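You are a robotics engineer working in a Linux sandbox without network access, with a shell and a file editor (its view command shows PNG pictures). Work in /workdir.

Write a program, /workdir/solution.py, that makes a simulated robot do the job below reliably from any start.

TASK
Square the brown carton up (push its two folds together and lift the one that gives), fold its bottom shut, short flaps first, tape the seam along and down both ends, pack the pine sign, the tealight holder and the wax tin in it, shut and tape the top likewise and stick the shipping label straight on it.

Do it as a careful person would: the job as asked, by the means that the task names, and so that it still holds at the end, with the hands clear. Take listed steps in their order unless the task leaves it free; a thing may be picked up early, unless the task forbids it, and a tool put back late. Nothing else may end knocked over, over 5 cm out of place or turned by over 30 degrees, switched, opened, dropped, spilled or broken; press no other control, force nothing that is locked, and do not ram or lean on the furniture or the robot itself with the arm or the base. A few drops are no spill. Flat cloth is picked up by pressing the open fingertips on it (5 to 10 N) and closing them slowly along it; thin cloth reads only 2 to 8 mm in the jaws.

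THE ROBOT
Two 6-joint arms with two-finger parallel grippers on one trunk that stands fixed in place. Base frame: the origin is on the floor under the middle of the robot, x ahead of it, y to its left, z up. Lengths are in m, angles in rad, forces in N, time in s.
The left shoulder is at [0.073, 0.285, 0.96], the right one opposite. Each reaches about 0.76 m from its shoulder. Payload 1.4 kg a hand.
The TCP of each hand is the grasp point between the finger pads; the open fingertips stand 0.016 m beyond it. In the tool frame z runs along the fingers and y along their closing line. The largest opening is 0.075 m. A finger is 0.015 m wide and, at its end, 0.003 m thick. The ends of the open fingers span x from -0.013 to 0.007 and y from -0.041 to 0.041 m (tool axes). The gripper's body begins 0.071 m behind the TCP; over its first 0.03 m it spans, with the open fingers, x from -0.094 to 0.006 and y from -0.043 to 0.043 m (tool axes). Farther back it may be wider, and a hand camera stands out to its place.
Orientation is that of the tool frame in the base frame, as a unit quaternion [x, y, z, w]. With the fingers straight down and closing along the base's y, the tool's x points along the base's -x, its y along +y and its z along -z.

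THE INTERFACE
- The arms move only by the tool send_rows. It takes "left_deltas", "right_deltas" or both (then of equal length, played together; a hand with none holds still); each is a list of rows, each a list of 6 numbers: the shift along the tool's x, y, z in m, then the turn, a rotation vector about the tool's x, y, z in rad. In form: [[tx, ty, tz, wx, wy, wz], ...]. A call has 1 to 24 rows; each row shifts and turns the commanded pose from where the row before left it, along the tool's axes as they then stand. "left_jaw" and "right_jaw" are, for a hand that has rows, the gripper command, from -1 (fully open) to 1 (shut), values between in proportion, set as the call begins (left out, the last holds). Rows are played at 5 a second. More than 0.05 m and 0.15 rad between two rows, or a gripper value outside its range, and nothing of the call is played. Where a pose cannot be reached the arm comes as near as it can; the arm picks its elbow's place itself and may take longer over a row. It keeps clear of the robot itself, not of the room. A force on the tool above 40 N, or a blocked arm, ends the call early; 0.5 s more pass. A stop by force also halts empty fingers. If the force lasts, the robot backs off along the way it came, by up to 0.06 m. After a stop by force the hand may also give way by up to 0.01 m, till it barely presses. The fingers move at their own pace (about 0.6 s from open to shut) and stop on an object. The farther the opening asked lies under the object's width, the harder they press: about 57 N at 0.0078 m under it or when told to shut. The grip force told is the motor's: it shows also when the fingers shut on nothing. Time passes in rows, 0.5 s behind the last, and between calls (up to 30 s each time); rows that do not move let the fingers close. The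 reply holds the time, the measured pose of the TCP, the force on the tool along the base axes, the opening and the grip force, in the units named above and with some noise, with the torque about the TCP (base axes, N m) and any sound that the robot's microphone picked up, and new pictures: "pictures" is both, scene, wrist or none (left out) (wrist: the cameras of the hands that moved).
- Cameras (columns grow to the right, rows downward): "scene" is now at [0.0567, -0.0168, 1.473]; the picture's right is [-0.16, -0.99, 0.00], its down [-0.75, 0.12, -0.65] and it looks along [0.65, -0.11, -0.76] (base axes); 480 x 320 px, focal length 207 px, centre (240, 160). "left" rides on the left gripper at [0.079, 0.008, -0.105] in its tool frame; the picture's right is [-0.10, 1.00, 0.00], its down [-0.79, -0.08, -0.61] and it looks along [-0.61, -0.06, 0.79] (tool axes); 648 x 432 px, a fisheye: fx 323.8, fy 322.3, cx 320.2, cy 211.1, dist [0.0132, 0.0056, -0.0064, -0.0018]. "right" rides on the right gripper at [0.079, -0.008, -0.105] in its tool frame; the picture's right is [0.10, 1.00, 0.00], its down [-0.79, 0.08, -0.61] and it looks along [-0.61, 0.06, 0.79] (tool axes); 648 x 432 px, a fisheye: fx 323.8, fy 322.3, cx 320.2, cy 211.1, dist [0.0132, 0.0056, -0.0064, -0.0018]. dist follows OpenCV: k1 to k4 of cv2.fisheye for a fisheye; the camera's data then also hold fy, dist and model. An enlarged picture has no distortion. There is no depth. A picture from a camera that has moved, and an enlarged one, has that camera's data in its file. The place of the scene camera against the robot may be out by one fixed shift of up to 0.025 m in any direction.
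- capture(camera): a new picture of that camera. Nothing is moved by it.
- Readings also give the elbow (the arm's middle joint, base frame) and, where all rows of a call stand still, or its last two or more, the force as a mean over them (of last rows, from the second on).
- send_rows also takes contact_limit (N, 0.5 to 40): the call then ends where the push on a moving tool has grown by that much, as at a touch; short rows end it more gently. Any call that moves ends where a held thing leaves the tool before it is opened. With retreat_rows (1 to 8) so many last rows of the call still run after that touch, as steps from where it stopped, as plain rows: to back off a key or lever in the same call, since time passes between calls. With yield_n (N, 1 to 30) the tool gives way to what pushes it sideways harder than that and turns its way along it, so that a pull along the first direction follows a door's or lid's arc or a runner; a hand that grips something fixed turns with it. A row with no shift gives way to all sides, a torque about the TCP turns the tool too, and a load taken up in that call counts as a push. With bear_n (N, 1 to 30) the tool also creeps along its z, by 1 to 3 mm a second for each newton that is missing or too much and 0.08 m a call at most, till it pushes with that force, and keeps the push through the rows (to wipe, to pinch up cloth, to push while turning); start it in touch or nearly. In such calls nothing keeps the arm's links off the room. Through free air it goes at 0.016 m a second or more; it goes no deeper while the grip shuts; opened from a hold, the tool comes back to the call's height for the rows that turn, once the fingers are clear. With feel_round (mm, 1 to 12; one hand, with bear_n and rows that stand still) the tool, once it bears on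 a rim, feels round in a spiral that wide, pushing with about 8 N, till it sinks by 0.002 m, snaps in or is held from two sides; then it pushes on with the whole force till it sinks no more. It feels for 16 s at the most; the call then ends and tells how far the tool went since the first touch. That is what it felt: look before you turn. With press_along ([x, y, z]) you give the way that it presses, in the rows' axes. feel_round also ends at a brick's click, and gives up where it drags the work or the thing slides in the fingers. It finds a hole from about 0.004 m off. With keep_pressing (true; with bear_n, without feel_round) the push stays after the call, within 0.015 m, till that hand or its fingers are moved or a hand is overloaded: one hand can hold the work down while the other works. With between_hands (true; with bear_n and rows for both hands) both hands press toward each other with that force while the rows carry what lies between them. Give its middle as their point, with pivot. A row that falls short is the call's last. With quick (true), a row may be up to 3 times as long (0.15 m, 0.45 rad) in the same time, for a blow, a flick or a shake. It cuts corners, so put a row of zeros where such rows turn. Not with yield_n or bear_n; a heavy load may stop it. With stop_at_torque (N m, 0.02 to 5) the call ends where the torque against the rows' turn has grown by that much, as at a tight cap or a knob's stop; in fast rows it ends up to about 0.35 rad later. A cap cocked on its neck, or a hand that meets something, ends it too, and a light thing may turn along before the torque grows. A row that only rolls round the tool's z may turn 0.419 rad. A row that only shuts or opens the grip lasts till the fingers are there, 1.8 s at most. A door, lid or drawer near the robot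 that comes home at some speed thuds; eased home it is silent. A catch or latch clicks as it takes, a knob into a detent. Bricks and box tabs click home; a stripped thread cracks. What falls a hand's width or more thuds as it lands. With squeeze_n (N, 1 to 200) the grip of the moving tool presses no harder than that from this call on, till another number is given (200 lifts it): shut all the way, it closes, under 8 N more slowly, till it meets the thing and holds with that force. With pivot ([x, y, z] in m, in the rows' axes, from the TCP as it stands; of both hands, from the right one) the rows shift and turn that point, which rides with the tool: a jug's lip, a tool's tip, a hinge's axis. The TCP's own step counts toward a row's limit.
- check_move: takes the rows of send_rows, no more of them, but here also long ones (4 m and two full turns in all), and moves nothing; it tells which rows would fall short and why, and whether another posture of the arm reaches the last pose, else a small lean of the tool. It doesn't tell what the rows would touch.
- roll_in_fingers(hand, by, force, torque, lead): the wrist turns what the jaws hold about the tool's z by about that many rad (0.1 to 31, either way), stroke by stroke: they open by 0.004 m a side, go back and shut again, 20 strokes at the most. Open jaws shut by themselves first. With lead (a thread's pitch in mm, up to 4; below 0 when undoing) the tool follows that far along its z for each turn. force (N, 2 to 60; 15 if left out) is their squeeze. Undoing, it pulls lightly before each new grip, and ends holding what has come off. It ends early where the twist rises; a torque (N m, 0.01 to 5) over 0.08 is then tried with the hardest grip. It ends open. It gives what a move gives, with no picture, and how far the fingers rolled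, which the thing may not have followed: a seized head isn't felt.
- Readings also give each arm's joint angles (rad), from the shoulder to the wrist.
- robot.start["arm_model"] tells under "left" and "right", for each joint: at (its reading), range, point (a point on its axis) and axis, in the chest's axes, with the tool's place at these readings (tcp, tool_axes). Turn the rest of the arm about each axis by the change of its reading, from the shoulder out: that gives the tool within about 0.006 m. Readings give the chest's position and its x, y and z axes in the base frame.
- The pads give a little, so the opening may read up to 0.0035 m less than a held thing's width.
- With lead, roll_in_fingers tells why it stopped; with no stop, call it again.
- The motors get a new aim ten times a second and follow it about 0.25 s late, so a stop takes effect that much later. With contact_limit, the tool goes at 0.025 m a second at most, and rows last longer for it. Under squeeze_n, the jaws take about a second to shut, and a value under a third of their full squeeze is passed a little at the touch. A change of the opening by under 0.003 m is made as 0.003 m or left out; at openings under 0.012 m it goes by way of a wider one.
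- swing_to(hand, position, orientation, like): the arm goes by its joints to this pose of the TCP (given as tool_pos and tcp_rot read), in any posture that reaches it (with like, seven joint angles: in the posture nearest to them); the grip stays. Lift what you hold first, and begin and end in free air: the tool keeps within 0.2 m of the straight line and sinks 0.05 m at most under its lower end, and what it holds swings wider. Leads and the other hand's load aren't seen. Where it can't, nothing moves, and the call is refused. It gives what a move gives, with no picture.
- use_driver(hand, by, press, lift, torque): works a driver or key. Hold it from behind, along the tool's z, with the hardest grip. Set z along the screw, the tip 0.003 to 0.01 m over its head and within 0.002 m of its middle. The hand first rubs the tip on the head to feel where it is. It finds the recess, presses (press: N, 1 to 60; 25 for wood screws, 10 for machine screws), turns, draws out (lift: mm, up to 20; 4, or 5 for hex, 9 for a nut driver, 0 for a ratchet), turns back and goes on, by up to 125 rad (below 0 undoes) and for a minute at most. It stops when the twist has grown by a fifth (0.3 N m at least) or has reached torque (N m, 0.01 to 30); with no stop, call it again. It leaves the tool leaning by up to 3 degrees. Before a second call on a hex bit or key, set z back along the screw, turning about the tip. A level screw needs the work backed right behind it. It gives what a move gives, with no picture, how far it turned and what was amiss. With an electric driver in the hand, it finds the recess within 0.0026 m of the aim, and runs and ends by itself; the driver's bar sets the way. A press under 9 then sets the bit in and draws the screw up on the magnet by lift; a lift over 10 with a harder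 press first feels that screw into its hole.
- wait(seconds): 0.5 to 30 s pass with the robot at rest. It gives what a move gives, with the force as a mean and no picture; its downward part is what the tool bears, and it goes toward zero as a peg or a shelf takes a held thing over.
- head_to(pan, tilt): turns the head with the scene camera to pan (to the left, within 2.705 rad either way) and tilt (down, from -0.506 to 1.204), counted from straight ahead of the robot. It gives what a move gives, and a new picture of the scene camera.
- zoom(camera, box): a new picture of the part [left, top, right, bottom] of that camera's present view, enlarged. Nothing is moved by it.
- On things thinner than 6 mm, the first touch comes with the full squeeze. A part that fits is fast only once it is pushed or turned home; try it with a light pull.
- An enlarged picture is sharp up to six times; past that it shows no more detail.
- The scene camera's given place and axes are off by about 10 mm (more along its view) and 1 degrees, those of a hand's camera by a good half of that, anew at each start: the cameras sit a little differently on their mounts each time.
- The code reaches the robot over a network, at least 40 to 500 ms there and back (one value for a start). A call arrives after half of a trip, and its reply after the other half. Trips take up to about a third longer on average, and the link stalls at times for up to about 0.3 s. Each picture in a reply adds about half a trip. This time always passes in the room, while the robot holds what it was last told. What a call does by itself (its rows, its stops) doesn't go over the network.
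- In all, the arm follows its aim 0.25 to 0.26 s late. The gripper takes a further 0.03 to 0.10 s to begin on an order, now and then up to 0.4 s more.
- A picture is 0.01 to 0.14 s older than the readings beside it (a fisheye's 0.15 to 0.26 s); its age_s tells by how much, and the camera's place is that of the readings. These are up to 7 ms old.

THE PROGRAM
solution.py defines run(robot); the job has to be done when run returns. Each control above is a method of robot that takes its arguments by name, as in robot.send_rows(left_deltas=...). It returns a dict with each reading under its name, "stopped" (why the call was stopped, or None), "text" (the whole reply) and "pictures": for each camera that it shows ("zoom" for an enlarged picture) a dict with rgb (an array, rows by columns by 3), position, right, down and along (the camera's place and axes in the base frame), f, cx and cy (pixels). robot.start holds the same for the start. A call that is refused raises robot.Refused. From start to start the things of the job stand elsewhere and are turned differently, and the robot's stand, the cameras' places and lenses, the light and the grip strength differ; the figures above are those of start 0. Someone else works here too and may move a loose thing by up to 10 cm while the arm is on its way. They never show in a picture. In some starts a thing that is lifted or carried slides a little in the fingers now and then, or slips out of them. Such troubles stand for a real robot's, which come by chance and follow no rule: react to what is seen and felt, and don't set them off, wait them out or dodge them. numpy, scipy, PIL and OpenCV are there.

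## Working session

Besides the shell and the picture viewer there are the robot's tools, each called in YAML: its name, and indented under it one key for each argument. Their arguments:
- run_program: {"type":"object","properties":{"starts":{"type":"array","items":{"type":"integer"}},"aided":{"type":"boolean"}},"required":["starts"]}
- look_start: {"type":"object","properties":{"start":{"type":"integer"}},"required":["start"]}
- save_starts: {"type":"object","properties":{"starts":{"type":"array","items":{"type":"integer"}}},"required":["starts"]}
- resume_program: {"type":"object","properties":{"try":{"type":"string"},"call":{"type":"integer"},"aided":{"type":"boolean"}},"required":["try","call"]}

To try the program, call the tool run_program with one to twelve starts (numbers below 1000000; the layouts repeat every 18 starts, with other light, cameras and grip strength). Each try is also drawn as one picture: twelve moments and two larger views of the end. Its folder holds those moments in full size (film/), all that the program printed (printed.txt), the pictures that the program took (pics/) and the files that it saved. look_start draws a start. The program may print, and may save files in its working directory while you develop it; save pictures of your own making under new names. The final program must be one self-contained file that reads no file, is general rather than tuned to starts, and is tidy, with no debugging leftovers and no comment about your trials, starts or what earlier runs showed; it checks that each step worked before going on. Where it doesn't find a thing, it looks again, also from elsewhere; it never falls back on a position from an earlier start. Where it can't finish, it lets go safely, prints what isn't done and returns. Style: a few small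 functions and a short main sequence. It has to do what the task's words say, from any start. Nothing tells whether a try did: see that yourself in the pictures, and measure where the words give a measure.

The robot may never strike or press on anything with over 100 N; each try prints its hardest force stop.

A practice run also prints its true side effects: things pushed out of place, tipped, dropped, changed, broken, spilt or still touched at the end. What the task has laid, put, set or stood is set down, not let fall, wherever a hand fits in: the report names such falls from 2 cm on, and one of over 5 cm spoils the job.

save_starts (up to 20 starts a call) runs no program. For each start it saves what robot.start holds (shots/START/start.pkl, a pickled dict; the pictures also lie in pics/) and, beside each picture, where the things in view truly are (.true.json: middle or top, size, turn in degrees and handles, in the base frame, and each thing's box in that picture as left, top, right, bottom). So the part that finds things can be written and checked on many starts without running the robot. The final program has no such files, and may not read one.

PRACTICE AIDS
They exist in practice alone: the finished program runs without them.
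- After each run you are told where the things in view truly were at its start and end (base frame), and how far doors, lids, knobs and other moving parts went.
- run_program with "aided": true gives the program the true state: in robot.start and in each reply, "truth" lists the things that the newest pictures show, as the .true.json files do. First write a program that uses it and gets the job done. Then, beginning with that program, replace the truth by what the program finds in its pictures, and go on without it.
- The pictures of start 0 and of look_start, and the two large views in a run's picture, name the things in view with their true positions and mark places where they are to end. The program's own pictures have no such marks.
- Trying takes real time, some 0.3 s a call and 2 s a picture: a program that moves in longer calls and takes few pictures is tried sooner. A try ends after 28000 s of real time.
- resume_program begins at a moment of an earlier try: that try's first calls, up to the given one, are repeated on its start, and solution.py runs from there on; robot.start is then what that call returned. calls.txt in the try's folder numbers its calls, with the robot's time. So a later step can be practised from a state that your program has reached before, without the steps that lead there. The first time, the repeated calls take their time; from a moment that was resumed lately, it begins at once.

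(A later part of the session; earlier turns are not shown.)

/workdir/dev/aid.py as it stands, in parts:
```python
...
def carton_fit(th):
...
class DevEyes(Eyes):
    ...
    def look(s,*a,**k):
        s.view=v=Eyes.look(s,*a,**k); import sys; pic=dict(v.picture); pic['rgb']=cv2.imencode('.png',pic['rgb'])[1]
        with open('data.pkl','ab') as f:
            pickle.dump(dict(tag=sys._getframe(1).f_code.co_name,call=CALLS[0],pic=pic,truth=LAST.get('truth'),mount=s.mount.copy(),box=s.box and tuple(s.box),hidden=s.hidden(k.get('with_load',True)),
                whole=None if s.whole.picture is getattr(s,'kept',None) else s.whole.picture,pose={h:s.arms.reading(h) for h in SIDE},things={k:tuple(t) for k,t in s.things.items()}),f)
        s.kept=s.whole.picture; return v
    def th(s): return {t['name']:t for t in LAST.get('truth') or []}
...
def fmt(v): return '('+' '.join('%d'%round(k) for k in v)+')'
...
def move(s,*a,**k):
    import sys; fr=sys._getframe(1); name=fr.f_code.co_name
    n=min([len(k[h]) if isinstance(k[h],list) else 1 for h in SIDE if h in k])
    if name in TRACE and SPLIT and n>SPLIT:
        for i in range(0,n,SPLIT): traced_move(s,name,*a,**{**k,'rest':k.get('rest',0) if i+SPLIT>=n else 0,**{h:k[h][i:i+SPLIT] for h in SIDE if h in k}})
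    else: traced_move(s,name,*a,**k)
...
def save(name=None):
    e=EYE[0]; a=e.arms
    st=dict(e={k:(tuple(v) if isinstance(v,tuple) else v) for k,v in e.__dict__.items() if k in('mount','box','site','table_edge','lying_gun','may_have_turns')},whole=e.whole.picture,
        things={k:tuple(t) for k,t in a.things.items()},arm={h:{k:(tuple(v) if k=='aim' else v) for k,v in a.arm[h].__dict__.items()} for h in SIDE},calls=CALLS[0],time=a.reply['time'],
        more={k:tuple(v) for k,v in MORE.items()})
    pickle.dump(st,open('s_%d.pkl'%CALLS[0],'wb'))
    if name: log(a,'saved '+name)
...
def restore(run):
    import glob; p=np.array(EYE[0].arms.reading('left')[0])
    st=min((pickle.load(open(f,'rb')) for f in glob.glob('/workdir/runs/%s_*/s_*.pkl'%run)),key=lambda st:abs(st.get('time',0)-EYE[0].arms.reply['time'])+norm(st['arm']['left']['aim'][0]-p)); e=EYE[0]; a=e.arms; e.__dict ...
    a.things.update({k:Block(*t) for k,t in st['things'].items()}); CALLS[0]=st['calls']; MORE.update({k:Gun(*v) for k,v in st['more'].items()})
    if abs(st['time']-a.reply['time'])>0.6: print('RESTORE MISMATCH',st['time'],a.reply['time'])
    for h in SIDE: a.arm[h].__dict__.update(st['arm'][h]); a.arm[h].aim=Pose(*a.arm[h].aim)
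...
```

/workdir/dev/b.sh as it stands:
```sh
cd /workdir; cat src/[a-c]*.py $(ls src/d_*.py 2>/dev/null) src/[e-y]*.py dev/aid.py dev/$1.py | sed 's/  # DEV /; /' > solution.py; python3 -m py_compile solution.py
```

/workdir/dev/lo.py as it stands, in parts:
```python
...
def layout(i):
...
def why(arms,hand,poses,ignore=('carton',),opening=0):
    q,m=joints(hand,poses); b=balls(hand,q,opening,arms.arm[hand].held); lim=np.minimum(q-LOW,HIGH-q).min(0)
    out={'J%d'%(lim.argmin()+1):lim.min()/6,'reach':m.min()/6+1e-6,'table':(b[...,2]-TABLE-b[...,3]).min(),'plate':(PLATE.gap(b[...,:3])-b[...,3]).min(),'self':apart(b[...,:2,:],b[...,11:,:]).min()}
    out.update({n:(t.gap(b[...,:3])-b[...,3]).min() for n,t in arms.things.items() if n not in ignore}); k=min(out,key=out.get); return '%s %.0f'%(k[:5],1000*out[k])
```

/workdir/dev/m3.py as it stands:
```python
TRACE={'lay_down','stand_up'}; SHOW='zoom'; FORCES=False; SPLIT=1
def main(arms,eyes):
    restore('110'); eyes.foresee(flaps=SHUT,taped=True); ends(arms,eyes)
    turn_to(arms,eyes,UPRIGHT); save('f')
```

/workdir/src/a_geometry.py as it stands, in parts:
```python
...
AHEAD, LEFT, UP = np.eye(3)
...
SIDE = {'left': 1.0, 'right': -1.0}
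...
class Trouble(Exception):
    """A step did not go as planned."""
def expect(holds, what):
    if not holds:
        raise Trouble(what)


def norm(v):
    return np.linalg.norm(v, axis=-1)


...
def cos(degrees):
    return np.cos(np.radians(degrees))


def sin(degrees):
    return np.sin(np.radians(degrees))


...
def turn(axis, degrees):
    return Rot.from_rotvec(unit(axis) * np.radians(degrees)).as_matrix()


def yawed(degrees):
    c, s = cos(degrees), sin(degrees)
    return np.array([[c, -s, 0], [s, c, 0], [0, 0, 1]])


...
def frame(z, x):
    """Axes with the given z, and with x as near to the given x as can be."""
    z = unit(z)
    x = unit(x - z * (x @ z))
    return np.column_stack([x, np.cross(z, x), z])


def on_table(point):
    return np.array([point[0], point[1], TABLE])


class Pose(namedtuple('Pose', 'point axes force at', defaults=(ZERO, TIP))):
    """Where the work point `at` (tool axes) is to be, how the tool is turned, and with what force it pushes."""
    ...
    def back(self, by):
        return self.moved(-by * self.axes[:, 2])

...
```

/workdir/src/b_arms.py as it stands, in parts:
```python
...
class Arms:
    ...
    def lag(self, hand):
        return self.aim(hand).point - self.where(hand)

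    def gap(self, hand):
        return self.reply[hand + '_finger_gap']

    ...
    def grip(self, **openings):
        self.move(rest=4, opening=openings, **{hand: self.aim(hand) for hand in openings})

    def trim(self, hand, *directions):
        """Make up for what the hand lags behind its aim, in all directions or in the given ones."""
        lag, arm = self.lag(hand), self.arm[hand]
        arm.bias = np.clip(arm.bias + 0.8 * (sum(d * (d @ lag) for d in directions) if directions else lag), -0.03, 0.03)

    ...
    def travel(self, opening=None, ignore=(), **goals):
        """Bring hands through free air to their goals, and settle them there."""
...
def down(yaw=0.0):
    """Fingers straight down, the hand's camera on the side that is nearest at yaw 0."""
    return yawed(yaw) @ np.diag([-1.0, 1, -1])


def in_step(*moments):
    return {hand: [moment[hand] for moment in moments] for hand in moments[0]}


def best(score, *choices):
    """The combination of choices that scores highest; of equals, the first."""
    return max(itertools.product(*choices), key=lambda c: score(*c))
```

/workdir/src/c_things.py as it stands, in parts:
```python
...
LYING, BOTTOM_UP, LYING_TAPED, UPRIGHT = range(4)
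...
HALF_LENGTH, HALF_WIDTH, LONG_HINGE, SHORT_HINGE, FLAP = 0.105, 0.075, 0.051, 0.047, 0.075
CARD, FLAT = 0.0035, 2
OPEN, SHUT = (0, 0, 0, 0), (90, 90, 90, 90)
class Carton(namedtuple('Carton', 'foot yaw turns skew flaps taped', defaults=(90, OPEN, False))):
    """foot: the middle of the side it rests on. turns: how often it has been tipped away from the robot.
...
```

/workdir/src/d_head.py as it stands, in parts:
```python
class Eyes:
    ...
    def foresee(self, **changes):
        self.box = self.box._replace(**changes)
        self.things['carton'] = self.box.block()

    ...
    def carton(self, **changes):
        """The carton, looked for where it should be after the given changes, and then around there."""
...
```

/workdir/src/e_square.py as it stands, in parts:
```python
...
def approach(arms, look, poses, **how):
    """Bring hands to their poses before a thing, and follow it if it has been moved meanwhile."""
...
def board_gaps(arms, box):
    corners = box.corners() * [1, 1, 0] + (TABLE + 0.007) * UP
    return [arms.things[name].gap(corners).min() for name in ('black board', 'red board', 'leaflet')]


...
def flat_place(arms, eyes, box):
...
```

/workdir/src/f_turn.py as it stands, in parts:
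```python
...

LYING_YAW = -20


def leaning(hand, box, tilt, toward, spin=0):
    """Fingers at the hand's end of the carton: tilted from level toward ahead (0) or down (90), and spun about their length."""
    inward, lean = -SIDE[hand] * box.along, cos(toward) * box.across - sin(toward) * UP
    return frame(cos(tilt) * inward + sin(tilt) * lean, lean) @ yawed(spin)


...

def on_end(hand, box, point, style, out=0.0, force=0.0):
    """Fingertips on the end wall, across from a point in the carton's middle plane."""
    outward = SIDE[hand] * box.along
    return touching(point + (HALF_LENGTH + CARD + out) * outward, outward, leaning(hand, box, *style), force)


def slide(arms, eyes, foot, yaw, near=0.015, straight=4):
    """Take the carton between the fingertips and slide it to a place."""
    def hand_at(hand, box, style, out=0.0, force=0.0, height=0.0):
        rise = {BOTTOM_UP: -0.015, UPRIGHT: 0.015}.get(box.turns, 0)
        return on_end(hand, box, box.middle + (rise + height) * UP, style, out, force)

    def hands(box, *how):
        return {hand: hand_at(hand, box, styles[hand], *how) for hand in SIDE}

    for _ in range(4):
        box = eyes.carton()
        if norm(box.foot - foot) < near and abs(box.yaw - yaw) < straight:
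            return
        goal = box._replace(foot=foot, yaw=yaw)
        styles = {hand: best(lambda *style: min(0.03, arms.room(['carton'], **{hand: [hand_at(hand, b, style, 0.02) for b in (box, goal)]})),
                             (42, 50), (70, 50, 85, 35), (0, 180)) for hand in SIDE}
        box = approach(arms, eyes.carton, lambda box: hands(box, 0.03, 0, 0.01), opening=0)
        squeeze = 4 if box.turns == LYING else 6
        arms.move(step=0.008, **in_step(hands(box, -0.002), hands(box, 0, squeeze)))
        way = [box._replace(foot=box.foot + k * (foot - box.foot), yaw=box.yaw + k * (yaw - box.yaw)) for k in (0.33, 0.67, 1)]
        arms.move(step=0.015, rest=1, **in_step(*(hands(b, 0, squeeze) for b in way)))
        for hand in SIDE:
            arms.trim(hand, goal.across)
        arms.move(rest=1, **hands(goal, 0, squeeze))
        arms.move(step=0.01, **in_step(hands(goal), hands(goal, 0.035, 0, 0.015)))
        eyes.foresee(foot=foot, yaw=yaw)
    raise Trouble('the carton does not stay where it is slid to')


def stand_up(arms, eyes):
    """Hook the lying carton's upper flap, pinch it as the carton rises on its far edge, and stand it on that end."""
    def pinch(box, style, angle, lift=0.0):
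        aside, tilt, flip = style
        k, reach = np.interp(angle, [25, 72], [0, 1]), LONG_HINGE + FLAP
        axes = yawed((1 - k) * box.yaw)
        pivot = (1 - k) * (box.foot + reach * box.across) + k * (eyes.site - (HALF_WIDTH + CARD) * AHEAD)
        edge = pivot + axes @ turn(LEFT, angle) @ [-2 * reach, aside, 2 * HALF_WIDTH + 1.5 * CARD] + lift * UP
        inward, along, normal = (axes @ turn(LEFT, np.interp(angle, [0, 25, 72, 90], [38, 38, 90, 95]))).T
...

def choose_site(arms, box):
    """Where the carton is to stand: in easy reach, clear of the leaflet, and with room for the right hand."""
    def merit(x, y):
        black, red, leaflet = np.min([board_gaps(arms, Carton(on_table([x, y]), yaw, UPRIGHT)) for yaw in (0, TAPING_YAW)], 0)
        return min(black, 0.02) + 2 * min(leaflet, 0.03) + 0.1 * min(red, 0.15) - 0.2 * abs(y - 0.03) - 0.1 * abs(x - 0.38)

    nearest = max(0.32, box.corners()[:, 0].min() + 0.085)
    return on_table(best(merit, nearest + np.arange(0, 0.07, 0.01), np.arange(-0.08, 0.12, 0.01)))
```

```bash
cd /workdir && python3 - <<'E'
s=open('src/f_turn.py').read()
a=s.index('def stand_up('); b=s.index('def choose_site(')
new='''def on_upper_flap(box, site, style, angle, lift=0.0):
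    """The left hand on the lying carton's upper flap, as the carton rises by angle on its far edge and comes to the site."""
    aside, tilt, flip = style
    k, beyond = np.interp(angle, [25, 72], [0, 1]), LONG_HINGE + (CARD if box.taped else FLAP)
    axes = yawed((1 - k) * box.yaw)
    pivot = (1 - k) * (box.foot + beyond * box.across) + k * (site - (HALF_WIDTH + CARD) * AHEAD)
    edge = pivot + axes @ turn(LEFT, angle) @ [-LONG_HINGE - FLAP - beyond, aside, 2 * HALF_WIDTH + 1.5 * CARD] + lift * UP
    inward, along, normal = (axes @ turn(LEFT, np.interp(angle, [0, 25, 72, 90], [38, 38, 90, 95]))).T
    fingers = sin(tilt) * inward - cos(tilt) * along
    return Pose(edge + 0.026 * inward, frame(fingers, flip * np.cross(normal, fingers)))


def rising_style(arms, box, site):
    """The best way to stand the carton up from where it lies, and the room that it leaves."""
    def room(*style):
        way = [on_upper_flap(box, site, style, angle, 0.01) for angle in (0, 25, 50, 72, 90)]
        return min(0.02, arms.room(['carton'], 0.04, left=[way[0].back(0.06), *way]))

    style = best(room, (0.035, 0.055), (40, 30), (1, -1))
    return style, room(*style)


def lying_site(arms, eyes, box):
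    """The nearest place where the lying carton leaves the left hand room at its open end."""
    def at(x, y, yaw):
        return box._replace(foot=on_table([x, y]), yaw=yaw)

    def merit(*place):
        black, red, leaflet = board_gaps(arms, at(*place))
        room = min(0.012, black + 0.005, red, leaflet + 0.004, rising_style(arms, at(*place), eyes.site)[1])
        return room - 0.02 * norm(at(*place).foot - box.foot) - 0.00005 * abs(place[2] - box.yaw)

    return at(*best(merit, eyes.site[0] + np.arange(-0.02, 0.07, 0.02), eyes.site[1] + np.arange(-0.09, 0.01, 0.03), (0, -10, -20)))


def stand_up(arms, eyes):
    """Hook the lying carton's upper flap, pinch it as the carton rises on its far edge, and stand it on that end."""
    def pinch(box, *how):
        return on_upper_flap(box, eyes.site, style, *how)

    style = rising_style(arms, eyes.carton(), eyes.site)[0]  # DEV print(rising_style(arms, eyes.box, eyes.site))
    box = approach(arms, eyes.carton, lambda box: dict(left=pinch(box, 0, 0.008).back(0.06)), opening=0.065)
    arms.move(step=0.012, rest=1, left=pinch(box, 0, 0.005))
    arms.grip(left=0.024)
    arms.move(step=0.012, left=[pinch(box, angle) for angle in (8, 16, 22)])
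    arms.move(rest=3, opening=0, left=pinch(box, 25))
    expect(0.0005 < arms.gap('left') < 0.008, 'the flap is not between the fingers')
    eyes.may_have_turns = {box.turns, box.turns + 1}
    arms.move(step=0.015, rest=1, left=[pinch(box, *how) for how in ((35, 0.01), (47, 0.02), (60, 0.02), (72, 0.025))])
    arms.trim('left')
    arms.move(step=0.008, rest=1, left=[pinch(box, *how) for how in ((78, 0.012), (84, 0.003), (90, -0.005))])
    arms.grip(left=0.04)
    arms.move(step=0.02, left=[pinch(box, 90, lift) for lift in (0.02, 0.07)])
    eyes.foresee(foot=eyes.site, yaw=0, turns=box.turns + 1, flaps=OPEN, taped=False)


def lay_down(arms, eyes, foot):
    """Lift the taped carton by its ends, off its middle, so that it swings onto its far side."""
    def hand_at(hand, box, style, k, lift=0.0, out=0.0, force=0.0):
        start, end = box.middle - 0.03 * box.across + 0.005 * UP, foot + 0.005 * AHEAD + (HALF_WIDTH + CARD + 0.03) * UP
        return on_end(hand, box, start + k * (end - start) + lift * UP, np.add(style, [0, 40 * k, 0]), out, force)

    def hands(box, *how):
        return {hand: hand_at(hand, box, styles[hand], *how) for hand in SIDE}

    def room(hand, style):
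        way = [hand_at(hand, box, style, *how) for how in ((0, 0, 0.025), (0, 0), (0.5, 0.05), (1, 0.03), (1, -0.005), (1, 0, 0.025))]
        return min(0.012, arms.room(['carton'], **{hand: way}))

    box = eyes.carton()
    styles = {hand: best(lambda *style: room(hand, style), (22, 27), (45, 55, 35, 65), (180, 0)) for hand in SIDE}  # DEV print(styles, [round(float(room(h, styles[h])), 3) for h in SIDE])
    box = approach(arms, eyes.carton, lambda box: hands(box, 0, 0.005, 0.03), opening=0)
    arms.move(step=0.008, rest=1, **hands(box, 0, 0, 0.012))
    for hand in SIDE:
        arms.trim(hand, box.across, UP)
    arms.move(step=0.006, rest=3, **in_step(hands(box, 0, 0, -0.004), hands(box, 0, 0, 0, 13)))
    eyes.may_have_turns = {BOTTOM_UP, LYING_TAPED}
    arms.move(step=0.008, **in_step(*(hands(box, k, lift, 0, 13) for k, lift in ((0, 0.02), (0.1, 0.042), (0.4, 0.052), (0.75, 0.042), (1, 0.02)))))
    arms.move(step=0.005, rest=1, **hands(box, 1, -0.008, 0, 13))
    arms.move(step=0.008, **in_step(hands(box, 1), hands(box, 1, 0.005, 0.03)))
    eyes.foresee(foot=foot, turns=LYING_TAPED)


def turn_to(arms, eyes, turns):
    for _ in range(6):
        box = eyes.carton()
        if box.turns == turns:
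            return
        if box.turns == BOTTOM_UP:
            place = lying_site(arms, eyes, box._replace(turns=LYING_TAPED, yaw=0))
            slide(arms, eyes, on_table([eyes.site[0], place.foot[1]]), 0, 0.025, 7)
            lay_down(arms, eyes, place.foot)
        else:
            place = lying_site(arms, eyes, box)
            if rising_style(arms, box, eyes.site)[1] < min(0.008, rising_style(arms, place, eyes.site)[1]):
                slide(arms, eyes, place.foot, place.yaw, 0.015, 5)
            stand_up(arms, eyes)
    raise Trouble('the carton does not turn over')


'''
s=s[:a]+new+s[b:]
s=s.replace("\nLYING_YAW = -20\n\n","\n")
open('src/f_turn.py','w').write(s)
E
cat > dev/f4.py <<'E'
exec(open('dev/lo.py').read())
import time
for i in (1,2,4,6,7,9,10,11,12,13,16):
    arms,e=layout(i); print(i,'site',e.site[:2].round(3),end=' | ')
    for tp in (0,1):
        t0=time.time(); b=lying_site(arms,e,Carton(flat_place(arms,e,e.box).foot if not tp else e.site,0,2*tp,90,OPEN,bool(tp))); st,r=rising_style(arms,b,e.site); w=[on_upper_flap(b,e.site,st,a,0.01) for a in (0,25,50,72,90)]
        print(b.foot[:2].round(2),b.yaw,why(arms,'left',[w[0].back(0.06)]+w,opening=0.04),np.round(board_gaps(arms,b),3)[[0,2]],end=' ')
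    box=Carton(on_table([e.site[0],b.foot[1]]),0,1)
    for hand in SIDE:
        res=[]
        for tl in (22,27):
         for t0 in (35,45,55,65):
          for spin in (0,180):
            way=[on_end(hand,box,(1-k)*(box.middle-0.03*box.across+0.005*UP)+k*(b.foot+0.108*UP)+l*UP,(tl,t0+40*k,spin),o) for k,l,o in ((0,0,0.025),(0,0,0),(0.5,0.05,0),(1,0,0),(1,0,0.025))]
            res.append((arms.room(['carton'],**{hand:way}),tl,t0,spin,why(arms,hand,way)))
        print(hand[0],max(res)[1:],end=' ')
    print()
E
time python3 dev/f4.py
```

```text
1 site [0.389 0.03 ] | [0.41 0.03] 0 J3 16 [0.057 0.019] [0.41 0.03] 0 J3 16 [0.057 0.094] l (27, 35, 0, 'gun -14') r (27, 65, 0, 'table 59') 
2 site [ 0.383 -0.02 ] | [ 0.42 -0.02] 0 J3 15 [0.044 0.062] [ 0.4  -0.05] 0 plate 13 [0.076 0.155] l (27, 65, 180, 'gun -10') r (27, 55, 180, 'J5 58') 
4 site [ 0.44 -0.01] | [ 0.44 -0.01] 0 J6 16 [0.031 0.063] [ 0.44 -0.01] 0 J6 19 [0.038 0.138] l (27, 65, 0, 'gun -14') r (27, 35, 0, 'table 59') 
6 site [0.4  0.03] | [0.46 0.03] 0 J3 27 [0.092 0.129] [0.42 0.03] 0 J3 22 [0.092 0.243] l (22, 65, 0, 'gun 7') r (27, 65, 0, 'table 59') 
7 site [ 0.406 -0.02 ] | [ 0.45 -0.02] 0 J3 24 [0.032 0.059] [ 0.43 -0.02] 0 J3 17 [0.037 0.154] l (27, 35, 0, 'gun -14') r (27, 55, 180, 'table 59') 
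9 site [0.382 0.03 ] | [0.4  0.03] 0 J3 12 [0.04  0.062] [0.38 0.03] -10 J6 27 [0.034 0.145] l (27, 65, 0, 'gun -14') r (27, 65, 0, 'red b 56') 
10 site [0.375 0.03 ] | [0.36 0.03] -10 J3 22 [0.191 0.035] [0.38 0.03] -10 J6 26 [0.19  0.089] l (27, 55, 180, 'gun 45') r (27, 65, 0, 'red b 44') 
11 site [0.38 0.03] | [0.42 0.03] 0 J3 22 [0.063 0.047] [0.38 0.03] -10 J6 27 [0.055 0.147] l (27, 45, 180, 'gun -11') r (27, 65, 0, 'red b 44') 
12 site [0.378 0.03 ] | [0.42 0.03] 0 J3 21 [0.036 0.038] [0.38 0.03] -10 J6 26 [0.06  0.134] l (27, 65, 0, 'gun -14') r (27, 65, 0, 'table 59') 
13 site [ 0.396 -0.05 ] | [ 0.44 -0.05] 0 J3 32 [0.026 0.055] [ 0.4  -0.05] 0 plate 12 [0.04 0.17] l (22, 65, 0, 'gun -10') r (27, 55, 180, 'J5 58') 
16 site [0.35 0.03] | [0.35 0.03] -10 J3 18 [0.06  0.009] [0.35 0.03] -10 J3 18 [0.06  0.082] l (27, 65, 0, 'gun -14') r (27, 65, 0, 'red b 46') 
real	0m16.229s
user	0m16.309s
sys	0m0.060s
```

```bash
cd /workdir && python3 - <<'E'
s=open('src/f_turn.py').read()
s=s.replace("""        rise = {BOTTOM_UP: -0.015, UPRIGHT: 0.015}.get(box.turns, 0)
        return on_end(hand, box, box.middle + (rise + height) * UP, style, out, force)""","""        return on_end(hand, box, box.middle + (0.018 * (box.turns != LYING) + height) * UP, style, out, force)""")
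s=s.replace("min(0.03, arms.room(['carton'], **{hand: [hand_at(hand, b, style, 0.02) for b in (box, goal)]})),\n                             (42, 50), (70, 50, 85, 35), (0, 180))",
"min(0.012, arms.room(['carton'], **{hand: [hand_at(hand, b, style, 0.02) for b in (box, goal)]})),\n                             (25, 34, 42, 50), (85, 70, 50), (0, 180))")
s=s.replace("""        room = min(0.012, black + 0.005, red, leaflet + 0.004, rising_style(arms, at(*place), eyes.site)[1])
""","""        room = min(0.012, black + 0.005, red, leaflet + 0.004, rising_style(arms, at(*place), eyes.site)[1])
        if box.taped:
            room = min(room, arms.room(['carton'], left=[on_end('left', at(*place), at(*place).middle + 0.025 * UP, (27, 85, 180), 0.02)]))
""")
s=s.replace("np.arange(-0.09, 0.01, 0.03), (0, -10, -20)))","np.arange(-0.12, 0.01, 0.03), (0, -10, -20)))")
s=s.replace("(22, 27), (45, 55, 35, 65), (180, 0))","(23, 27), (45, 55, 35, 65), (180, 0))")
open('src/f_turn.py','w').write(s)
E
python3 dev/f4.py | cut -d'|' -f2 | cut -c30-;  sed -i "s/ends(arms,eyes)$/pass/" dev/m3.py; sh dev/b.sh m3
```

```text
.019] [ 0.43 -0.03] 0 J3 21 [0.117 0.075] l (22, 35, 180, 'gun 7') r (27, 35, 180, 'J5 51') 
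 0.062] [ 0.4  -0.08] 0 plate 13 [0.106 0.156] l (27, 35, 180, 'J6 5') r (27, 55, 180, 'J5 58') 
 0.063] [ 0.44 -0.07] 0 plate 36 [0.098 0.134] l (27, 35, 180, 'gun 11') r (27, 55, 180, 'J5 58') 
.129] [ 0.4  -0.03] 0 plate 12 [0.151 0.259] l (22, 65, 0, 'gun 37') r (27, 55, 180, 'red b 57') 
 0.059] [ 0.43 -0.08] 0 plate 25 [0.097 0.153] l (27, 35, 180, 'J6 9') r (27, 45, 180, 'red b 48') 
.062] [ 0.44 -0.09] 0 plate 39 [0.16  0.095] l (27, 35, 180, 'J6 5') r (27, 45, 180, 'red b 44') 
 0.035] [0.38 0.03] -10 J6 26 [0.19  0.089] l (27, 55, 180, 'gun 45') r (27, 65, 0, 'red b 44') 
.047] [ 0.4  -0.03] 0 plate 12 [0.121 0.141] l (27, 65, 180, 'gun 26') r (27, 65, 0, 'red b 44') 
.038] [ 0.44 -0.06] 0 plate 35 [0.134 0.095] l (27, 65, 180, 'gun 10') r (27, 55, 180, 'J5 58') 
 0.055] [ 0.4  -0.08] -20 J3 37 [0.055 0.137] l (27, 35, 180, 'gun 0') r (27, 45, 180, 'J5 49') 
 0.009] [ 0.41 -0.03] 0 J3 15 [0.143 0.039] l (22, 35, 180, 'gun 7') r (27, 65, 0, 'red b 44') 
```

resume_program:
  try: "110_start4"
  call: 291
  aided: true

```text
start 4: the program ran to its end; ended at 583 s after 41 calls; force stops 0; side effects: order carton back bottom is still touched; picture: runs/112_start4/film.png
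truly, at the start (base frame, m): pine sign middle [0.517, -0.491, 0.764], turned -33.0 degrees; brown carton inside top [0.453, -0.12, 0.818], turned -94.0 degrees; tealight holder middle [0.49, -0.618, 0.775], turned -39.0 degrees; wax tin middle [0.409, -0.562, 0.769], turned -35.0 degrees; shipping label middle [0.588, 0.34, 0.83], turned -95.0 degrees; brown carton left bottom flap middle [0.415, -0.087, 0.748], turned to 0.0 degrees (shut 90.0, open 0.0); brown carton front bottom flap middle [0.409, -0.117, 0.742], turned to 0.0 degrees (shut 90.0, open 0.0); brown carton left wall middle [0.499, -0.093, 0.748], turned to 2.0 degrees (shut 90.0, open 0.0); brown carton back bottom flap middle [0.399, -0.266, 0.751], turned to 0.0 degrees (shut 90.0, open 0.0); red work board middle [0.477, -0.548, 0.747], turned -35.0 degrees; brown carton right bottom flap middle [0.4, -0.297, 0.744], turned to -0.0 degrees (shut 90.0, open 0.0); brown carton left top flap middle [0.584, -0.099, 0.748], turned to 0.0 degrees (shut 90.0, open 0.0); brown carton back wall middle [0.487, -0.272, 0.751], turned to 178.0 degrees (shut 90.0, open 0.0); red tape gun middle [0.504, 0.207, 0.784], turned -5.0 degrees; black work board middle [0.516, 0.274, 0.747], turned -95.0 degrees
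truly, at the end (base frame, m): brown carton middle [0.328, -0.042, 0.887], turned -83.0 degrees; pine sign middle [0.517, -0.491, 0.764], turned -33.0 degrees; brown carton inside top [0.403, -0.023, 0.929], turned -83.0 degrees; shipping label middle [0.588, 0.34, 0.83], turned -95.0 degrees; brown carton left bottom flap middle [0.396, 0.043, 0.914], turned to 91.8 degrees (shut 90.0, open 0.0); brown carton left wall middle [0.393, 0.07, 0.861], turned to 89.7 degrees (shut 90.0, open 0.0); brown carton right top flap middle [0.418, -0.156, 0.828], turned to -0.0 degrees (shut 90.0, open 0.0); brown carton right wall middle [0.417, -0.137, 0.911], turned to 89.7 degrees (shut 90.0, open 0.0); brown carton back bottom flap middle [0.442, -0.018, 0.935], turned to 90.3 degrees (shut 90.0, open 0.0); brown carton front bottom flap middle [0.365, -0.026, 0.935], turned to 90.2 degrees (shut 90.0, open 0.0); brown carton back wall middle [0.481, -0.025, 0.886], turned to 90.3 degrees (shut 90.0, open 0.0); brown carton left top flap middle [0.394, 0.05, 0.779], turned to 0.2 degrees (shut 90.0, open 0.0); brown carton right bottom flap middle [0.411, -0.089, 0.946], turned to 92.7 degrees (shut 90.0, open 0.0); brown carton front top flap middle [0.329, -0.063, 0.8], turned to -1.7 degrees (shut 90.0, open 0.0); black work board middle [0.516, 0.274, 0.747], turned -95.0 degrees; carton leaflet middle [0.745, -0.124, 0.873], turned -92.0 degrees
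truly, parts that move: brown carton left bottom flap turns from 90 (shut) to 0 (open) degrees: 0 at the start, 0 to 92.4 on the way, 91.8 at the end; brown carton front bottom flap turns from 90 (shut) to 0 (open) degrees: 0 at the start, 0 to 90.3 on the way, 90.2 at the end; brown carton left wall turns from 90 (shut) to 0 (open) degrees: 2 at the start, 2 to 90.3 on the way, 89.7 at the end; brown carton back bottom flap turns from 90 (shut) to 0 (open) degrees: 0 at the start, 0 to 90.3 on the way, 90.3 at the end; brown carton right bottom flap turns from 90 (shut) to 0 (open) degrees: -0 at the start, -0 to 93.3 on the way, 92.7 at the end; brown carton left top flap turns from 90 (shut) to 0 (open) degrees: 0 at the start, 0 to 0.2 on the way, 0.2 at the end; brown carton back wall turns from 90 (shut) to 0 (open) degrees: 178 at the start, 89.7 to 178 on the way, 90.3 at the end; brown carton right wall turns from 90 (shut) to 0 (open) degrees: 90.3 at the start, 89.7 to 90.3 on the way, 89.7 at the end
 522 #292 BOX 1 (0.405 -0.021) y-20 a90[90 90 90 90] ?
 522 #292 > slide
 542 #302 BOX 1 (0.419 -0.070) y2 a90[90 90 90 90]
 542 #302 > lay_down
{'left': (27, 35, 180), 'right': (23, 45, 180)} [0.004, 0.012]
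 554 #309  .lay_d L(-4 1 -3) R(1 3 4) T 1 (0.414 -0.068) y2 a90[90 90 92 93]
 556 #311  .lay_d L(-2 0 -5) R(-1 5 0) T 1 (0.418 -0.069) y3 a90[90 90 92 93]
 559 #313  .lay_d L(8 6 -6) R(-2 0 -3) T 1 (0.414 -0.067) y6 a90[90 90 92 93]
 561 #315  .lay_d L(11 5 -1) R(-2 0 1) T 1 (0.411 -0.067) y7 a90[90 90 92 93] OFF 3 -1 0.016
 563 #317  .lay_d L(9 7 -7) R(-4 1 5) T 1 (0.412 -0.067) y5 a90[90 90 92 93] OFF 11 6 0.023
 565 #319  .lay_d L(11 13 -10) R(-1 -4 -7) T 1 (0.385 -0.068) y6 a90[90 90 92 93]
 567 #321  .lay_d L(7 18 -32) R(-1 -6 -21) T 1 (0.393 -0.065) y5 a90[90 90 92 93]
 569 #323  .lay_d L(12 17 -58) R(-1 -6 -11) T 1 (0.397 -0.065) y5 a90[90 90 92 93]
 572 #325  .lay_d L(13 17 -86) R(-3 -6 -11) T 1 (0.397 -0.065) y5 a90[90 90 92 93]
 574 #327  .lay_d L(9 14 -77) R(-3 -3 -3) T 1 (0.398 -0.064) y5 a90[90 90 92 93]
 577 #329  .lay_d L(5 6 -66) R(-4 0 -4) T 1 (0.405 -0.034) y7 a90[90 90 92 93] OFF 0 -13 0.020
 577 #330 BOX 2 (0.419 -0.042) y0 a90 TRUE 1 (0.405 -0.034) y7 a90[90 90 92 93] OFF 0 -13 Q 0.98 0.02 0.59
 577 #331 BOX 1 (0.367 -0.021) y16 a76[ 9  4 -8  3] TRUE 1 (0.405 -0.034) y7 a90[90 90 92 93] OFF 1 -13 Q 0.97 0.06 0.52
 577 #331 TROUBLE the carton is not found
```

```bash
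cd /workdir && cat > dev/m3.py <<'E'
def main(arms,eyes):
    restore('112')
    def ends_z():
        eyes.look(eyes.box.middle,0.2); th=eyes.th(); arms.robot.capture(camera='left'); th.update(eyes.th()); o,K,_=carton_fit(th); return fmt([1000*((o+k*0.108*K[:,1])[2]-0.866) for k in (1,-1)])
    for tilt,toward,spin,F,op in ((15,60,0,13,0),(15,60,180,13,0),(27,60,0,13,0),(27,60,180,13,0),(40,60,0,13,0),(40,60,180,13,0),(27,60,180,20,0),(20,80,0,13,0.05)):
        def hands(box,lift=0,out=0,force=0): return {h:on_end(h,box,box.middle+(0.025+lift)*UP,(tilt,toward,spin),out,force) for h in SIDE}
        box=eyes.carton(); r=arms.room(['carton'],op,**in_step(hands(box,0,0.025),hands(box)))
        if r<-0.004: print(tilt,spin,'no room %.3f'%r); continue
        arms.travel(**hands(box,0,0.025),opening=op)
        arms.move(step=0.006,rest=2,**in_step(hands(box,0,-0.003),hands(box,0,0,F)))
        arms.move(step=0.008,rest=1,**hands(box,0.03,0,F)); a=ends_z(); lag=[fmt(1000*arms.lag(h)) for h in SIDE]; f=[fmt(arms.reply[h+'_force']) for h in SIDE]
        arms.move(rest=10,**hands(box,0.03,0,F)); print(tilt,toward,spin,F,op,a,ends_z(),lag,f)
        arms.move(step=0.008,**in_step(hands(box,-0.003,0,F),hands(box),hands(box,0,0.03)))
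E
sh dev/b.sh m3
```

```text
(no output)
```

resume_program:
  try: "112_start4"
  call: 302
  aided: true

```text
start 4: the program ran to its end; ended at 621 s after 38 calls; force stops 0; side effects: order carton front bottom is still touched; picture: runs/113_start4/film.png
truly, at the start (base frame, m): pine sign middle [0.517, -0.491, 0.764], turned -33.0 degrees; brown carton inside top [0.453, -0.12, 0.818], turned -94.0 degrees; tealight holder middle [0.49, -0.618, 0.775], turned -39.0 degrees; wax tin middle [0.409, -0.562, 0.769], turned -35.0 degrees; shipping label middle [0.588, 0.34, 0.83], turned -95.0 degrees; brown carton left bottom flap middle [0.415, -0.087, 0.748], turned to 0.0 degrees (shut 90.0, open 0.0); brown carton front bottom flap middle [0.409, -0.117, 0.742], turned to 0.0 degrees (shut 90.0, open 0.0); brown carton left wall middle [0.499, -0.093, 0.748], turned to 2.0 degrees (shut 90.0, open 0.0); brown carton back bottom flap middle [0.399, -0.266, 0.751], turned to 0.0 degrees (shut 90.0, open 0.0); red work board middle [0.477, -0.548, 0.747], turned -35.0 degrees; brown carton right bottom flap middle [0.4, -0.297, 0.744], turned to -0.0 degrees (shut 90.0, open 0.0); brown carton left top flap middle [0.584, -0.099, 0.748], turned to 0.0 degrees (shut 90.0, open 0.0); brown carton back wall middle [0.487, -0.272, 0.751], turned to 178.0 degrees (shut 90.0, open 0.0); red tape gun middle [0.504, 0.207, 0.784], turned -5.0 degrees; black work board middle [0.516, 0.274, 0.747], turned -95.0 degrees
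truly, at the end (base frame, m): brown carton middle [0.366, -0.019, 0.881], turned -92.0 degrees; pine sign middle [0.517, -0.491, 0.764], turned -33.0 degrees; brown carton inside top [0.443, -0.015, 0.925], turned -92.0 degrees; shipping label middle [0.588, 0.34, 0.83], turned -95.0 degrees; brown carton left bottom flap middle [0.446, 0.053, 0.915], turned to 91.8 degrees (shut 90.0, open 0.0); brown carton left wall middle [0.447, 0.083, 0.864], turned to 90.3 degrees (shut 90.0, open 0.0); brown carton front bottom flap middle [0.404, -0.013, 0.931], turned to 90.3 degrees (shut 90.0, open 0.0); brown carton right wall middle [0.439, -0.127, 0.899], turned to 90.3 degrees (shut 90.0, open 0.0); brown carton back bottom flap middle [0.482, -0.015, 0.931], turned to 89.8 degrees (shut 90.0, open 0.0); brown carton right top flap middle [0.438, -0.141, 0.815], turned to -0.0 degrees (shut 90.0, open 0.0); brown carton back wall middle [0.52, -0.024, 0.881], turned to 89.7 degrees (shut 90.0, open 0.0); brown carton right bottom flap middle [0.44, -0.082, 0.937], turned to 92.8 degrees (shut 90.0, open 0.0); brown carton left top flap middle [0.446, 0.069, 0.78], turned to 0.2 degrees (shut 90.0, open 0.0); brown carton front top flap middle [0.364, -0.034, 0.794], turned to -2.0 degrees (shut 90.0, open 0.0); brown carton back top flap middle [0.516, -0.039, 0.794], turned to 3.8 degrees (shut 90.0, open 0.0); black work board middle [0.516, 0.274, 0.747], turned -95.0 degrees
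truly, parts that move: brown carton left bottom flap turns from 90 (shut) to 0 (open) degrees: 0 at the start, 0 to 92.4 on the way, 91.8 at the end; brown carton front bottom flap turns from 90 (shut) to 0 (open) degrees: 0 at the start, 0 to 90.3 on the way, 90.3 at the end; brown carton left wall turns from 90 (shut) to 0 (open) degrees: 2 at the start, 2 to 90.3 on the way, 90.3 at the end; brown carton back bottom flap turns from 90 (shut) to 0 (open) degrees: 0 at the start, 0 to 90.2 on the way, 89.8 at the end; brown carton right bottom flap turns from 90 (shut) to 0 (open) degrees: -0 at the start, -0 to 93.3 on the way, 92.8 at the end; brown carton left top flap turns from 90 (shut) to 0 (open) degrees: 0 at the start, 0 to 0.2 on the way, 0.2 at the end; brown carton back wall turns from 90 (shut) to 0 (open) degrees: 178 at the start, 89.7 to 178 on the way, 89.7 at the end; brown carton right wall turns from 90 (shut) to 0 (open) degrees: 90.3 at the start, 90.3 to 90.3 on the way, 90.3 at the end
 542 #303 BOX 1 (0.420 -0.071) y2 a90[90 90 90 90]
15 0 no room -0.090
15 180 no room -0.006
27 60 0 13 0 (4 0) (5 1) ['(3 8 -2)', '(3 -5 0)'] ['(-2 10 -6)', '(0 -6 -5)']
 568 #316 BOX 1 (0.429 -0.072) y3 a90[90 90 90 90]
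27 60 180 13 0 (8 2) (9 3) ['(0 2 1)', '(4 -4 2)'] ['(-1 8 -5)', '(0 -8 -6)']
40 60 0 13 0 (0 0) (0 0) ['(14 44 -33)', '(21 -40 -19)'] ['(1 0 -3)', '(2 1 -5)']
 616 #338 BOX 1 (0.459 -0.032) y4 a90[90 90 90 90] TRUE 1 (0.443 -0.022) y-2 a90[90 90 92 93] OFF 0 -9 Q 0.94 0.07 0.60
 616 #339 BOX 1 (0.459 -0.025) y4 a90[90 90 90 90] TRUE 1 (0.443 -0.022) y-2 a90[90 90 92 93] OFF 0 -9 Q 0.92 0.12 0.57
 616 #339 TROUBLE the carton is not found
```

```bash
cd /workdir && python3 - <<'E'
s=open('src/f_turn.py').read()
a=s.index('def on_end('); b=s.index('def on_upper_flap(')
new='''def on_end(hand, box, point, style, out=0.0, force=0.0):
    """The open jaws astride the end wall's edge: one finger's pad on that wall, across from a point in the carton's middle plane."""
    outward, pad = SIDE[hand] * box.along, np.array([-0.003, -0.0375 * sin(style[2]), 0.016])
    return Pose(point + (HALF_LENGTH + CARD + out) * outward, leaning(hand, box, *style), -force * outward, pad)


def slide(arms, eyes, foot, yaw, near=0.015, straight=4):
    """Take the carton between the hands and slide it to a place."""
    def hand_at(hand, box, style, out=0.0, force=0.0):
        return on_end(hand, box, box.middle + (0.038 if box.turns in (LYING, LYING_TAPED) else 0.02) * UP, style, out, force)

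    def hands(box, *how):
        return {hand: hand_at(hand, box, styles[hand], *how) for hand in SIDE}

    def room(hand, style):
        return min(0.012, arms.room(['carton'], 0.075, **{hand: [hand_at(hand, b, style, 0.02) for b in (box, goal)]}))

    for _ in range(4):
        box = eyes.carton()
        if norm(box.foot - foot) < near and abs(box.yaw - yaw) < straight:
            return
        goal = box._replace(foot=foot, yaw=yaw)
        styles = {hand: best(lambda *style: room(hand, style), (30, 38), (70, 85, 58), (90, -90)) for hand in SIDE}  # DEV print(styles, [round(float(room(h, styles[h])), 3) for h in SIDE])
        box = approach(arms, eyes.carton, lambda box: hands(box, 0.045), opening=0.075)
        squeeze = 3.5 if box.turns == LYING else 6
        arms.move(step=0.01, **in_step(hands(box, -0.002), hands(box, 0, squeeze)))
        way = [box._replace(foot=box.foot + k * (foot - box.foot), yaw=box.yaw + k * (yaw - box.yaw)) for k in (0.33, 0.67, 1)]
        arms.move(step=0.015, rest=1, **in_step(*(hands(b, 0, squeeze) for b in way)))
        for hand in SIDE:
            arms.trim(hand, goal.across)
        arms.move(rest=1, **hands(goal, 0, squeeze))
        arms.move(step=0.012, **in_step(hands(goal), hands(goal, 0.05)))
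        eyes.foresee(foot=foot, yaw=yaw)
    raise Trouble('the carton does not stay where it is slid to')


'''
s=s[:a]+new+s[b:]
a=s.index('def lay_down('); b=s.index('def turn_to(')
new='''def lay_down(arms, eyes, foot):
    """Lift the taped carton by its ends, turn it onto its far side and set it down."""
    def hand_at(hand, box, style, k, lift=0.0, out=0.0, force=0.0):
        start, end = box.middle - 0.04 * box.across + 0.015 * UP, foot + 0.015 * AHEAD + (HALF_WIDTH + CARD + 0.04) * UP
        return on_end(hand, box, start + k * (end - start) + lift * UP, np.add(style, [0, 62 * k, 0]), out, force)

    def hands(box, *how):
        return {hand: hand_at(hand, box, styles[hand], *how) for hand in SIDE}

    def room(hand, style):
        way = [hand_at(hand, box, style, *how) for how in ((0, 0, 0.04), (0, 0), (0.5, 0.05), (1, 0.03), (1, -0.005), (1, 0, 0.04))]
        return min(0.012, arms.room(['carton'], 0.075, **{hand: way}))

    box = eyes.carton()
    styles = {hand: best(lambda *style: room(hand, style), (26, 32), (35, 45, 25), (90, -90)) for hand in SIDE}  # DEV print(styles, [round(float(room(h, styles[h])), 3) for h in SIDE])
    box = approach(arms, eyes.carton, lambda box: hands(box, 0, 0, 0.045), opening=0.075)
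    arms.move(step=0.01, rest=1, **hands(box, 0, 0, 0.012))
    for hand in SIDE:
        arms.trim(hand, box.across, UP)
    arms.move(step=0.006, rest=2, **in_step(hands(box, 0, 0, -0.004), hands(box, 0, 0, 0, 9)))
    eyes.may_have_turns = {BOTTOM_UP, LYING_TAPED}
    arms.move(step=0.008, **in_step(*(hands(box, k, lift, 0, 9) for k, lift in ((0.1, 0.025), (0.3, 0.05), (0.55, 0.062), (0.8, 0.06), (1, 0.045)))))
    arms.move(step=0.005, rest=1, **hands(box, 1, -0.008, 0, 6))
    arms.move(step=0.012, **in_step(hands(box, 1), hands(box, 1, 0.005, 0.05)))
    eyes.foresee(foot=foot, turns=LYING_TAPED)


'''
s=s[:a]+new+s[b:]
s=s.replace("""        if box.taped:
            room = min(room, arms.room(['carton'], left=[on_end('left', at(*place), at(*place).middle + 0.025 * UP, (27, 85, 180), 0.02)]))
""","")
open('src/f_turn.py','w').write(s)
E
cat > dev/m3.py <<'E'
TRACE={'lay_down'}; SHOW='zoom'; FORCES=False; SPLIT=1
def main(arms,eyes):
    restore('110'); eyes.foresee(flaps=SHUT,taped=True)
    turn_to(arms,eyes,UPRIGHT); save('f')
E
sh dev/b.sh m3
```

```text
(no output)
```

resume_program:
  try: "110_start4"
  call: 291
  aided: true

```text
start 4: the program ran to its end; ended at 601 s after 51 calls; force stops 0; side effects: none; picture: runs/114_start4/film.png
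truly, at the start (base frame, m): pine sign middle [0.517, -0.491, 0.764], turned -33.0 degrees; brown carton inside top [0.453, -0.12, 0.818], turned -94.0 degrees; tealight holder middle [0.49, -0.618, 0.775], turned -39.0 degrees; wax tin middle [0.409, -0.562, 0.769], turned -35.0 degrees; shipping label middle [0.588, 0.34, 0.83], turned -95.0 degrees; brown carton left bottom flap middle [0.415, -0.087, 0.748], turned to 0.0 degrees (shut 90.0, open 0.0); brown carton front bottom flap middle [0.409, -0.117, 0.742], turned to 0.0 degrees (shut 90.0, open 0.0); brown carton left wall middle [0.499, -0.093, 0.748], turned to 2.0 degrees (shut 90.0, open 0.0); brown carton back bottom flap middle [0.399, -0.266, 0.751], turned to 0.0 degrees (shut 90.0, open 0.0); red work board middle [0.477, -0.548, 0.747], turned -35.0 degrees; brown carton right bottom flap middle [0.4, -0.297, 0.744], turned to -0.0 degrees (shut 90.0, open 0.0); brown carton left top flap middle [0.584, -0.099, 0.748], turned to 0.0 degrees (shut 90.0, open 0.0); brown carton back wall middle [0.487, -0.272, 0.751], turned to 178.0 degrees (shut 90.0, open 0.0); red tape gun middle [0.504, 0.207, 0.784], turned -5.0 degrees; black work board middle [0.516, 0.274, 0.747], turned -95.0 degrees
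truly, at the end (base frame, m): brown carton middle [0.516, -0.019, 0.792], turned -84.0 degrees; shipping label middle [0.588, 0.34, 0.83], turned -95.0 degrees; brown carton right top flap middle [0.451, -0.132, 0.878], turned to -0.0 degrees (shut 90.0, open 0.0); brown carton right wall middle [0.45, -0.132, 0.793], turned to 90.3 degrees (shut 90.0, open 0.0); brown carton front top flap middle [0.515, -0.019, 0.881], turned to 1.0 degrees (shut 90.0, open 0.0); brown carton left top flap middle [0.428, 0.081, 0.878], turned to -1.2 degrees (shut 90.0, open 0.0); brown carton back top flap middle [0.364, -0.034, 0.882], turned to 1.1 degrees (shut 90.0, open 0.0); brown carton right bottom flap middle [0.447, -0.094, 0.746], turned to 89.9 degrees (shut 90.0, open 0.0); brown carton back wall middle [0.363, -0.034, 0.793], turned to 89.7 degrees (shut 90.0, open 0.0); brown carton left wall middle [0.428, 0.08, 0.793], turned to 90.3 degrees (shut 90.0, open 0.0); brown carton back bottom flap middle [0.401, -0.03, 0.742], turned to 89.8 degrees (shut 90.0, open 0.0); brown carton front bottom flap middle [0.478, -0.023, 0.742], turned to 90.2 degrees (shut 90.0, open 0.0); brown carton left bottom flap middle [0.432, 0.042, 0.746], turned to 89.9 degrees (shut 90.0, open 0.0); black work board middle [0.516, 0.274, 0.747], turned -95.0 degrees; carton leaflet middle [0.745, -0.124, 0.873], turned -92.0 degrees; label feeder middle [0.614, 0.337, 0.792], turned -95.0 degrees
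truly, parts that move: brown carton left bottom flap turns from 90 (shut) to 0 (open) degrees: 0 at the start, 0 to 92.4 on the way, 89.9 at the end; brown carton front bottom flap turns from 90 (shut) to 0 (open) degrees: 0 at the start, 0 to 90.3 on the way, 90.2 at the end; brown carton left wall turns from 90 (shut) to 0 (open) degrees: 2 at the start, 2 to 90.3 on the way, 90.3 at the end; brown carton back bottom flap turns from 90 (shut) to 0 (open) degrees: 0 at the start, 0 to 90.2 on the way, 89.8 at the end; brown carton right bottom flap turns from 90 (shut) to 0 (open) degrees: -0 at the start, -0 to 93.3 on the way, 89.9 at the end; brown carton left top flap turns from 90 (shut) to 0 (open) degrees: 0 at the start, -2.6 to 1.5 on the way, -1.2 at the end; brown carton back wall turns from 90 (shut) to 0 (open) degrees: 178 at the start, 89.7 to 178 on the way, 89.7 at the end; brown carton right wall turns from 90 (shut) to 0 (open) degrees: 90.3 at the start, 90.3 to 90.3 on the way, 90.3 at the end
 522 #292 BOX 1 (0.405 -0.021) y-20 a90[90 90 90 90] ?
 522 #292 > slide
{'left': (30, 70, -90), 'right': (30, 70, 90)} [0.012, 0.012]
 538 #301 BOX 1 (0.442 -0.008) y-0 a90[90 90 90 90]
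 538 #301 > lay_down
{'left': (26, 35, -90), 'right': (26, 35, 90)} [0.012, 0.012]
 546 #307  .lay_d L(4 -2 4) R(0 0 -2) T 1 (0.437 -0.006) y-1 a90[90 90 92 93]
 548 #309  .lay_d L(-4 -3 -3) R(-1 2 -1) T 1 (0.440 -0.006) y-1 a90[90 90 92 93]
 551 #311  .lay_d L(-3 3 -4) R(3 -5 -1) T 1 (0.437 -0.006) y-1 a90[90 90 92 93]
 552 #313  .lay_d L(-7 5 -8) R(0 -3 -2) T 1 (0.439 -0.008) y-2 a90[90 90 92 93] OFF 6 1 0.018
 555 #315  .lay_d L(-5 5 -10) R(1 -3 -2) T 2 (0.412 -0.006) y-0 a90 OFF -26 2 0.062
 557 #317  .lay_d L(-8 4 -12) R(-2 -4 -4) T 2 (0.420 -0.004) y-0 a90 OFF -24 3 0.070
 559 #319  .lay_d L(-7 6 -11) R(0 -3 -2) T 2 (0.429 -0.004) y-0 a90 OFF -25 5 0.062
 561 #321  .lay_d L(-6 7 -13) R(0 -3 0) T 2 (0.431 -0.007) y-1 a90 OFF -16 2 0.034
 565 #323  .lay_d L(-6 4 -11) R(-2 -4 -6) T 2 (0.415 -0.007) y-0 a90
 567 #325  .lay_d L(-6 1 -9) R(-1 -2 -6) T 2 (0.414 -0.007) y0 a90
 569 #327  .lay_d L(-8 2 -12) R(-1 -3 -4) T 2 (0.414 -0.007) y0 a90
 569 #328 BOX 2 (0.418 -0.010) y0 a90 TRUE 2 (0.414 -0.007) y0 a90
 569 #328 > stand_up
 569 #329 BOX 2 (0.418 -0.010) y0 a90 TRUE 2 (0.414 -0.007) y0 a90
((0.055, 30, -1), np.float64(0.013487484848767606))
 569 #330 BOX 2 (0.418 -0.010) y0 a90 TRUE 2 (0.414 -0.007) y0 a90
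 577 #332 BOX 2 (0.418 -0.010) y0 a90 TRUE 2 (0.414 -0.007) y0 a90
 597 #341 BOX 3 (0.441 -0.028) y6 a90[ 6 -1 -2 -1]
 597 #341 saved f
```

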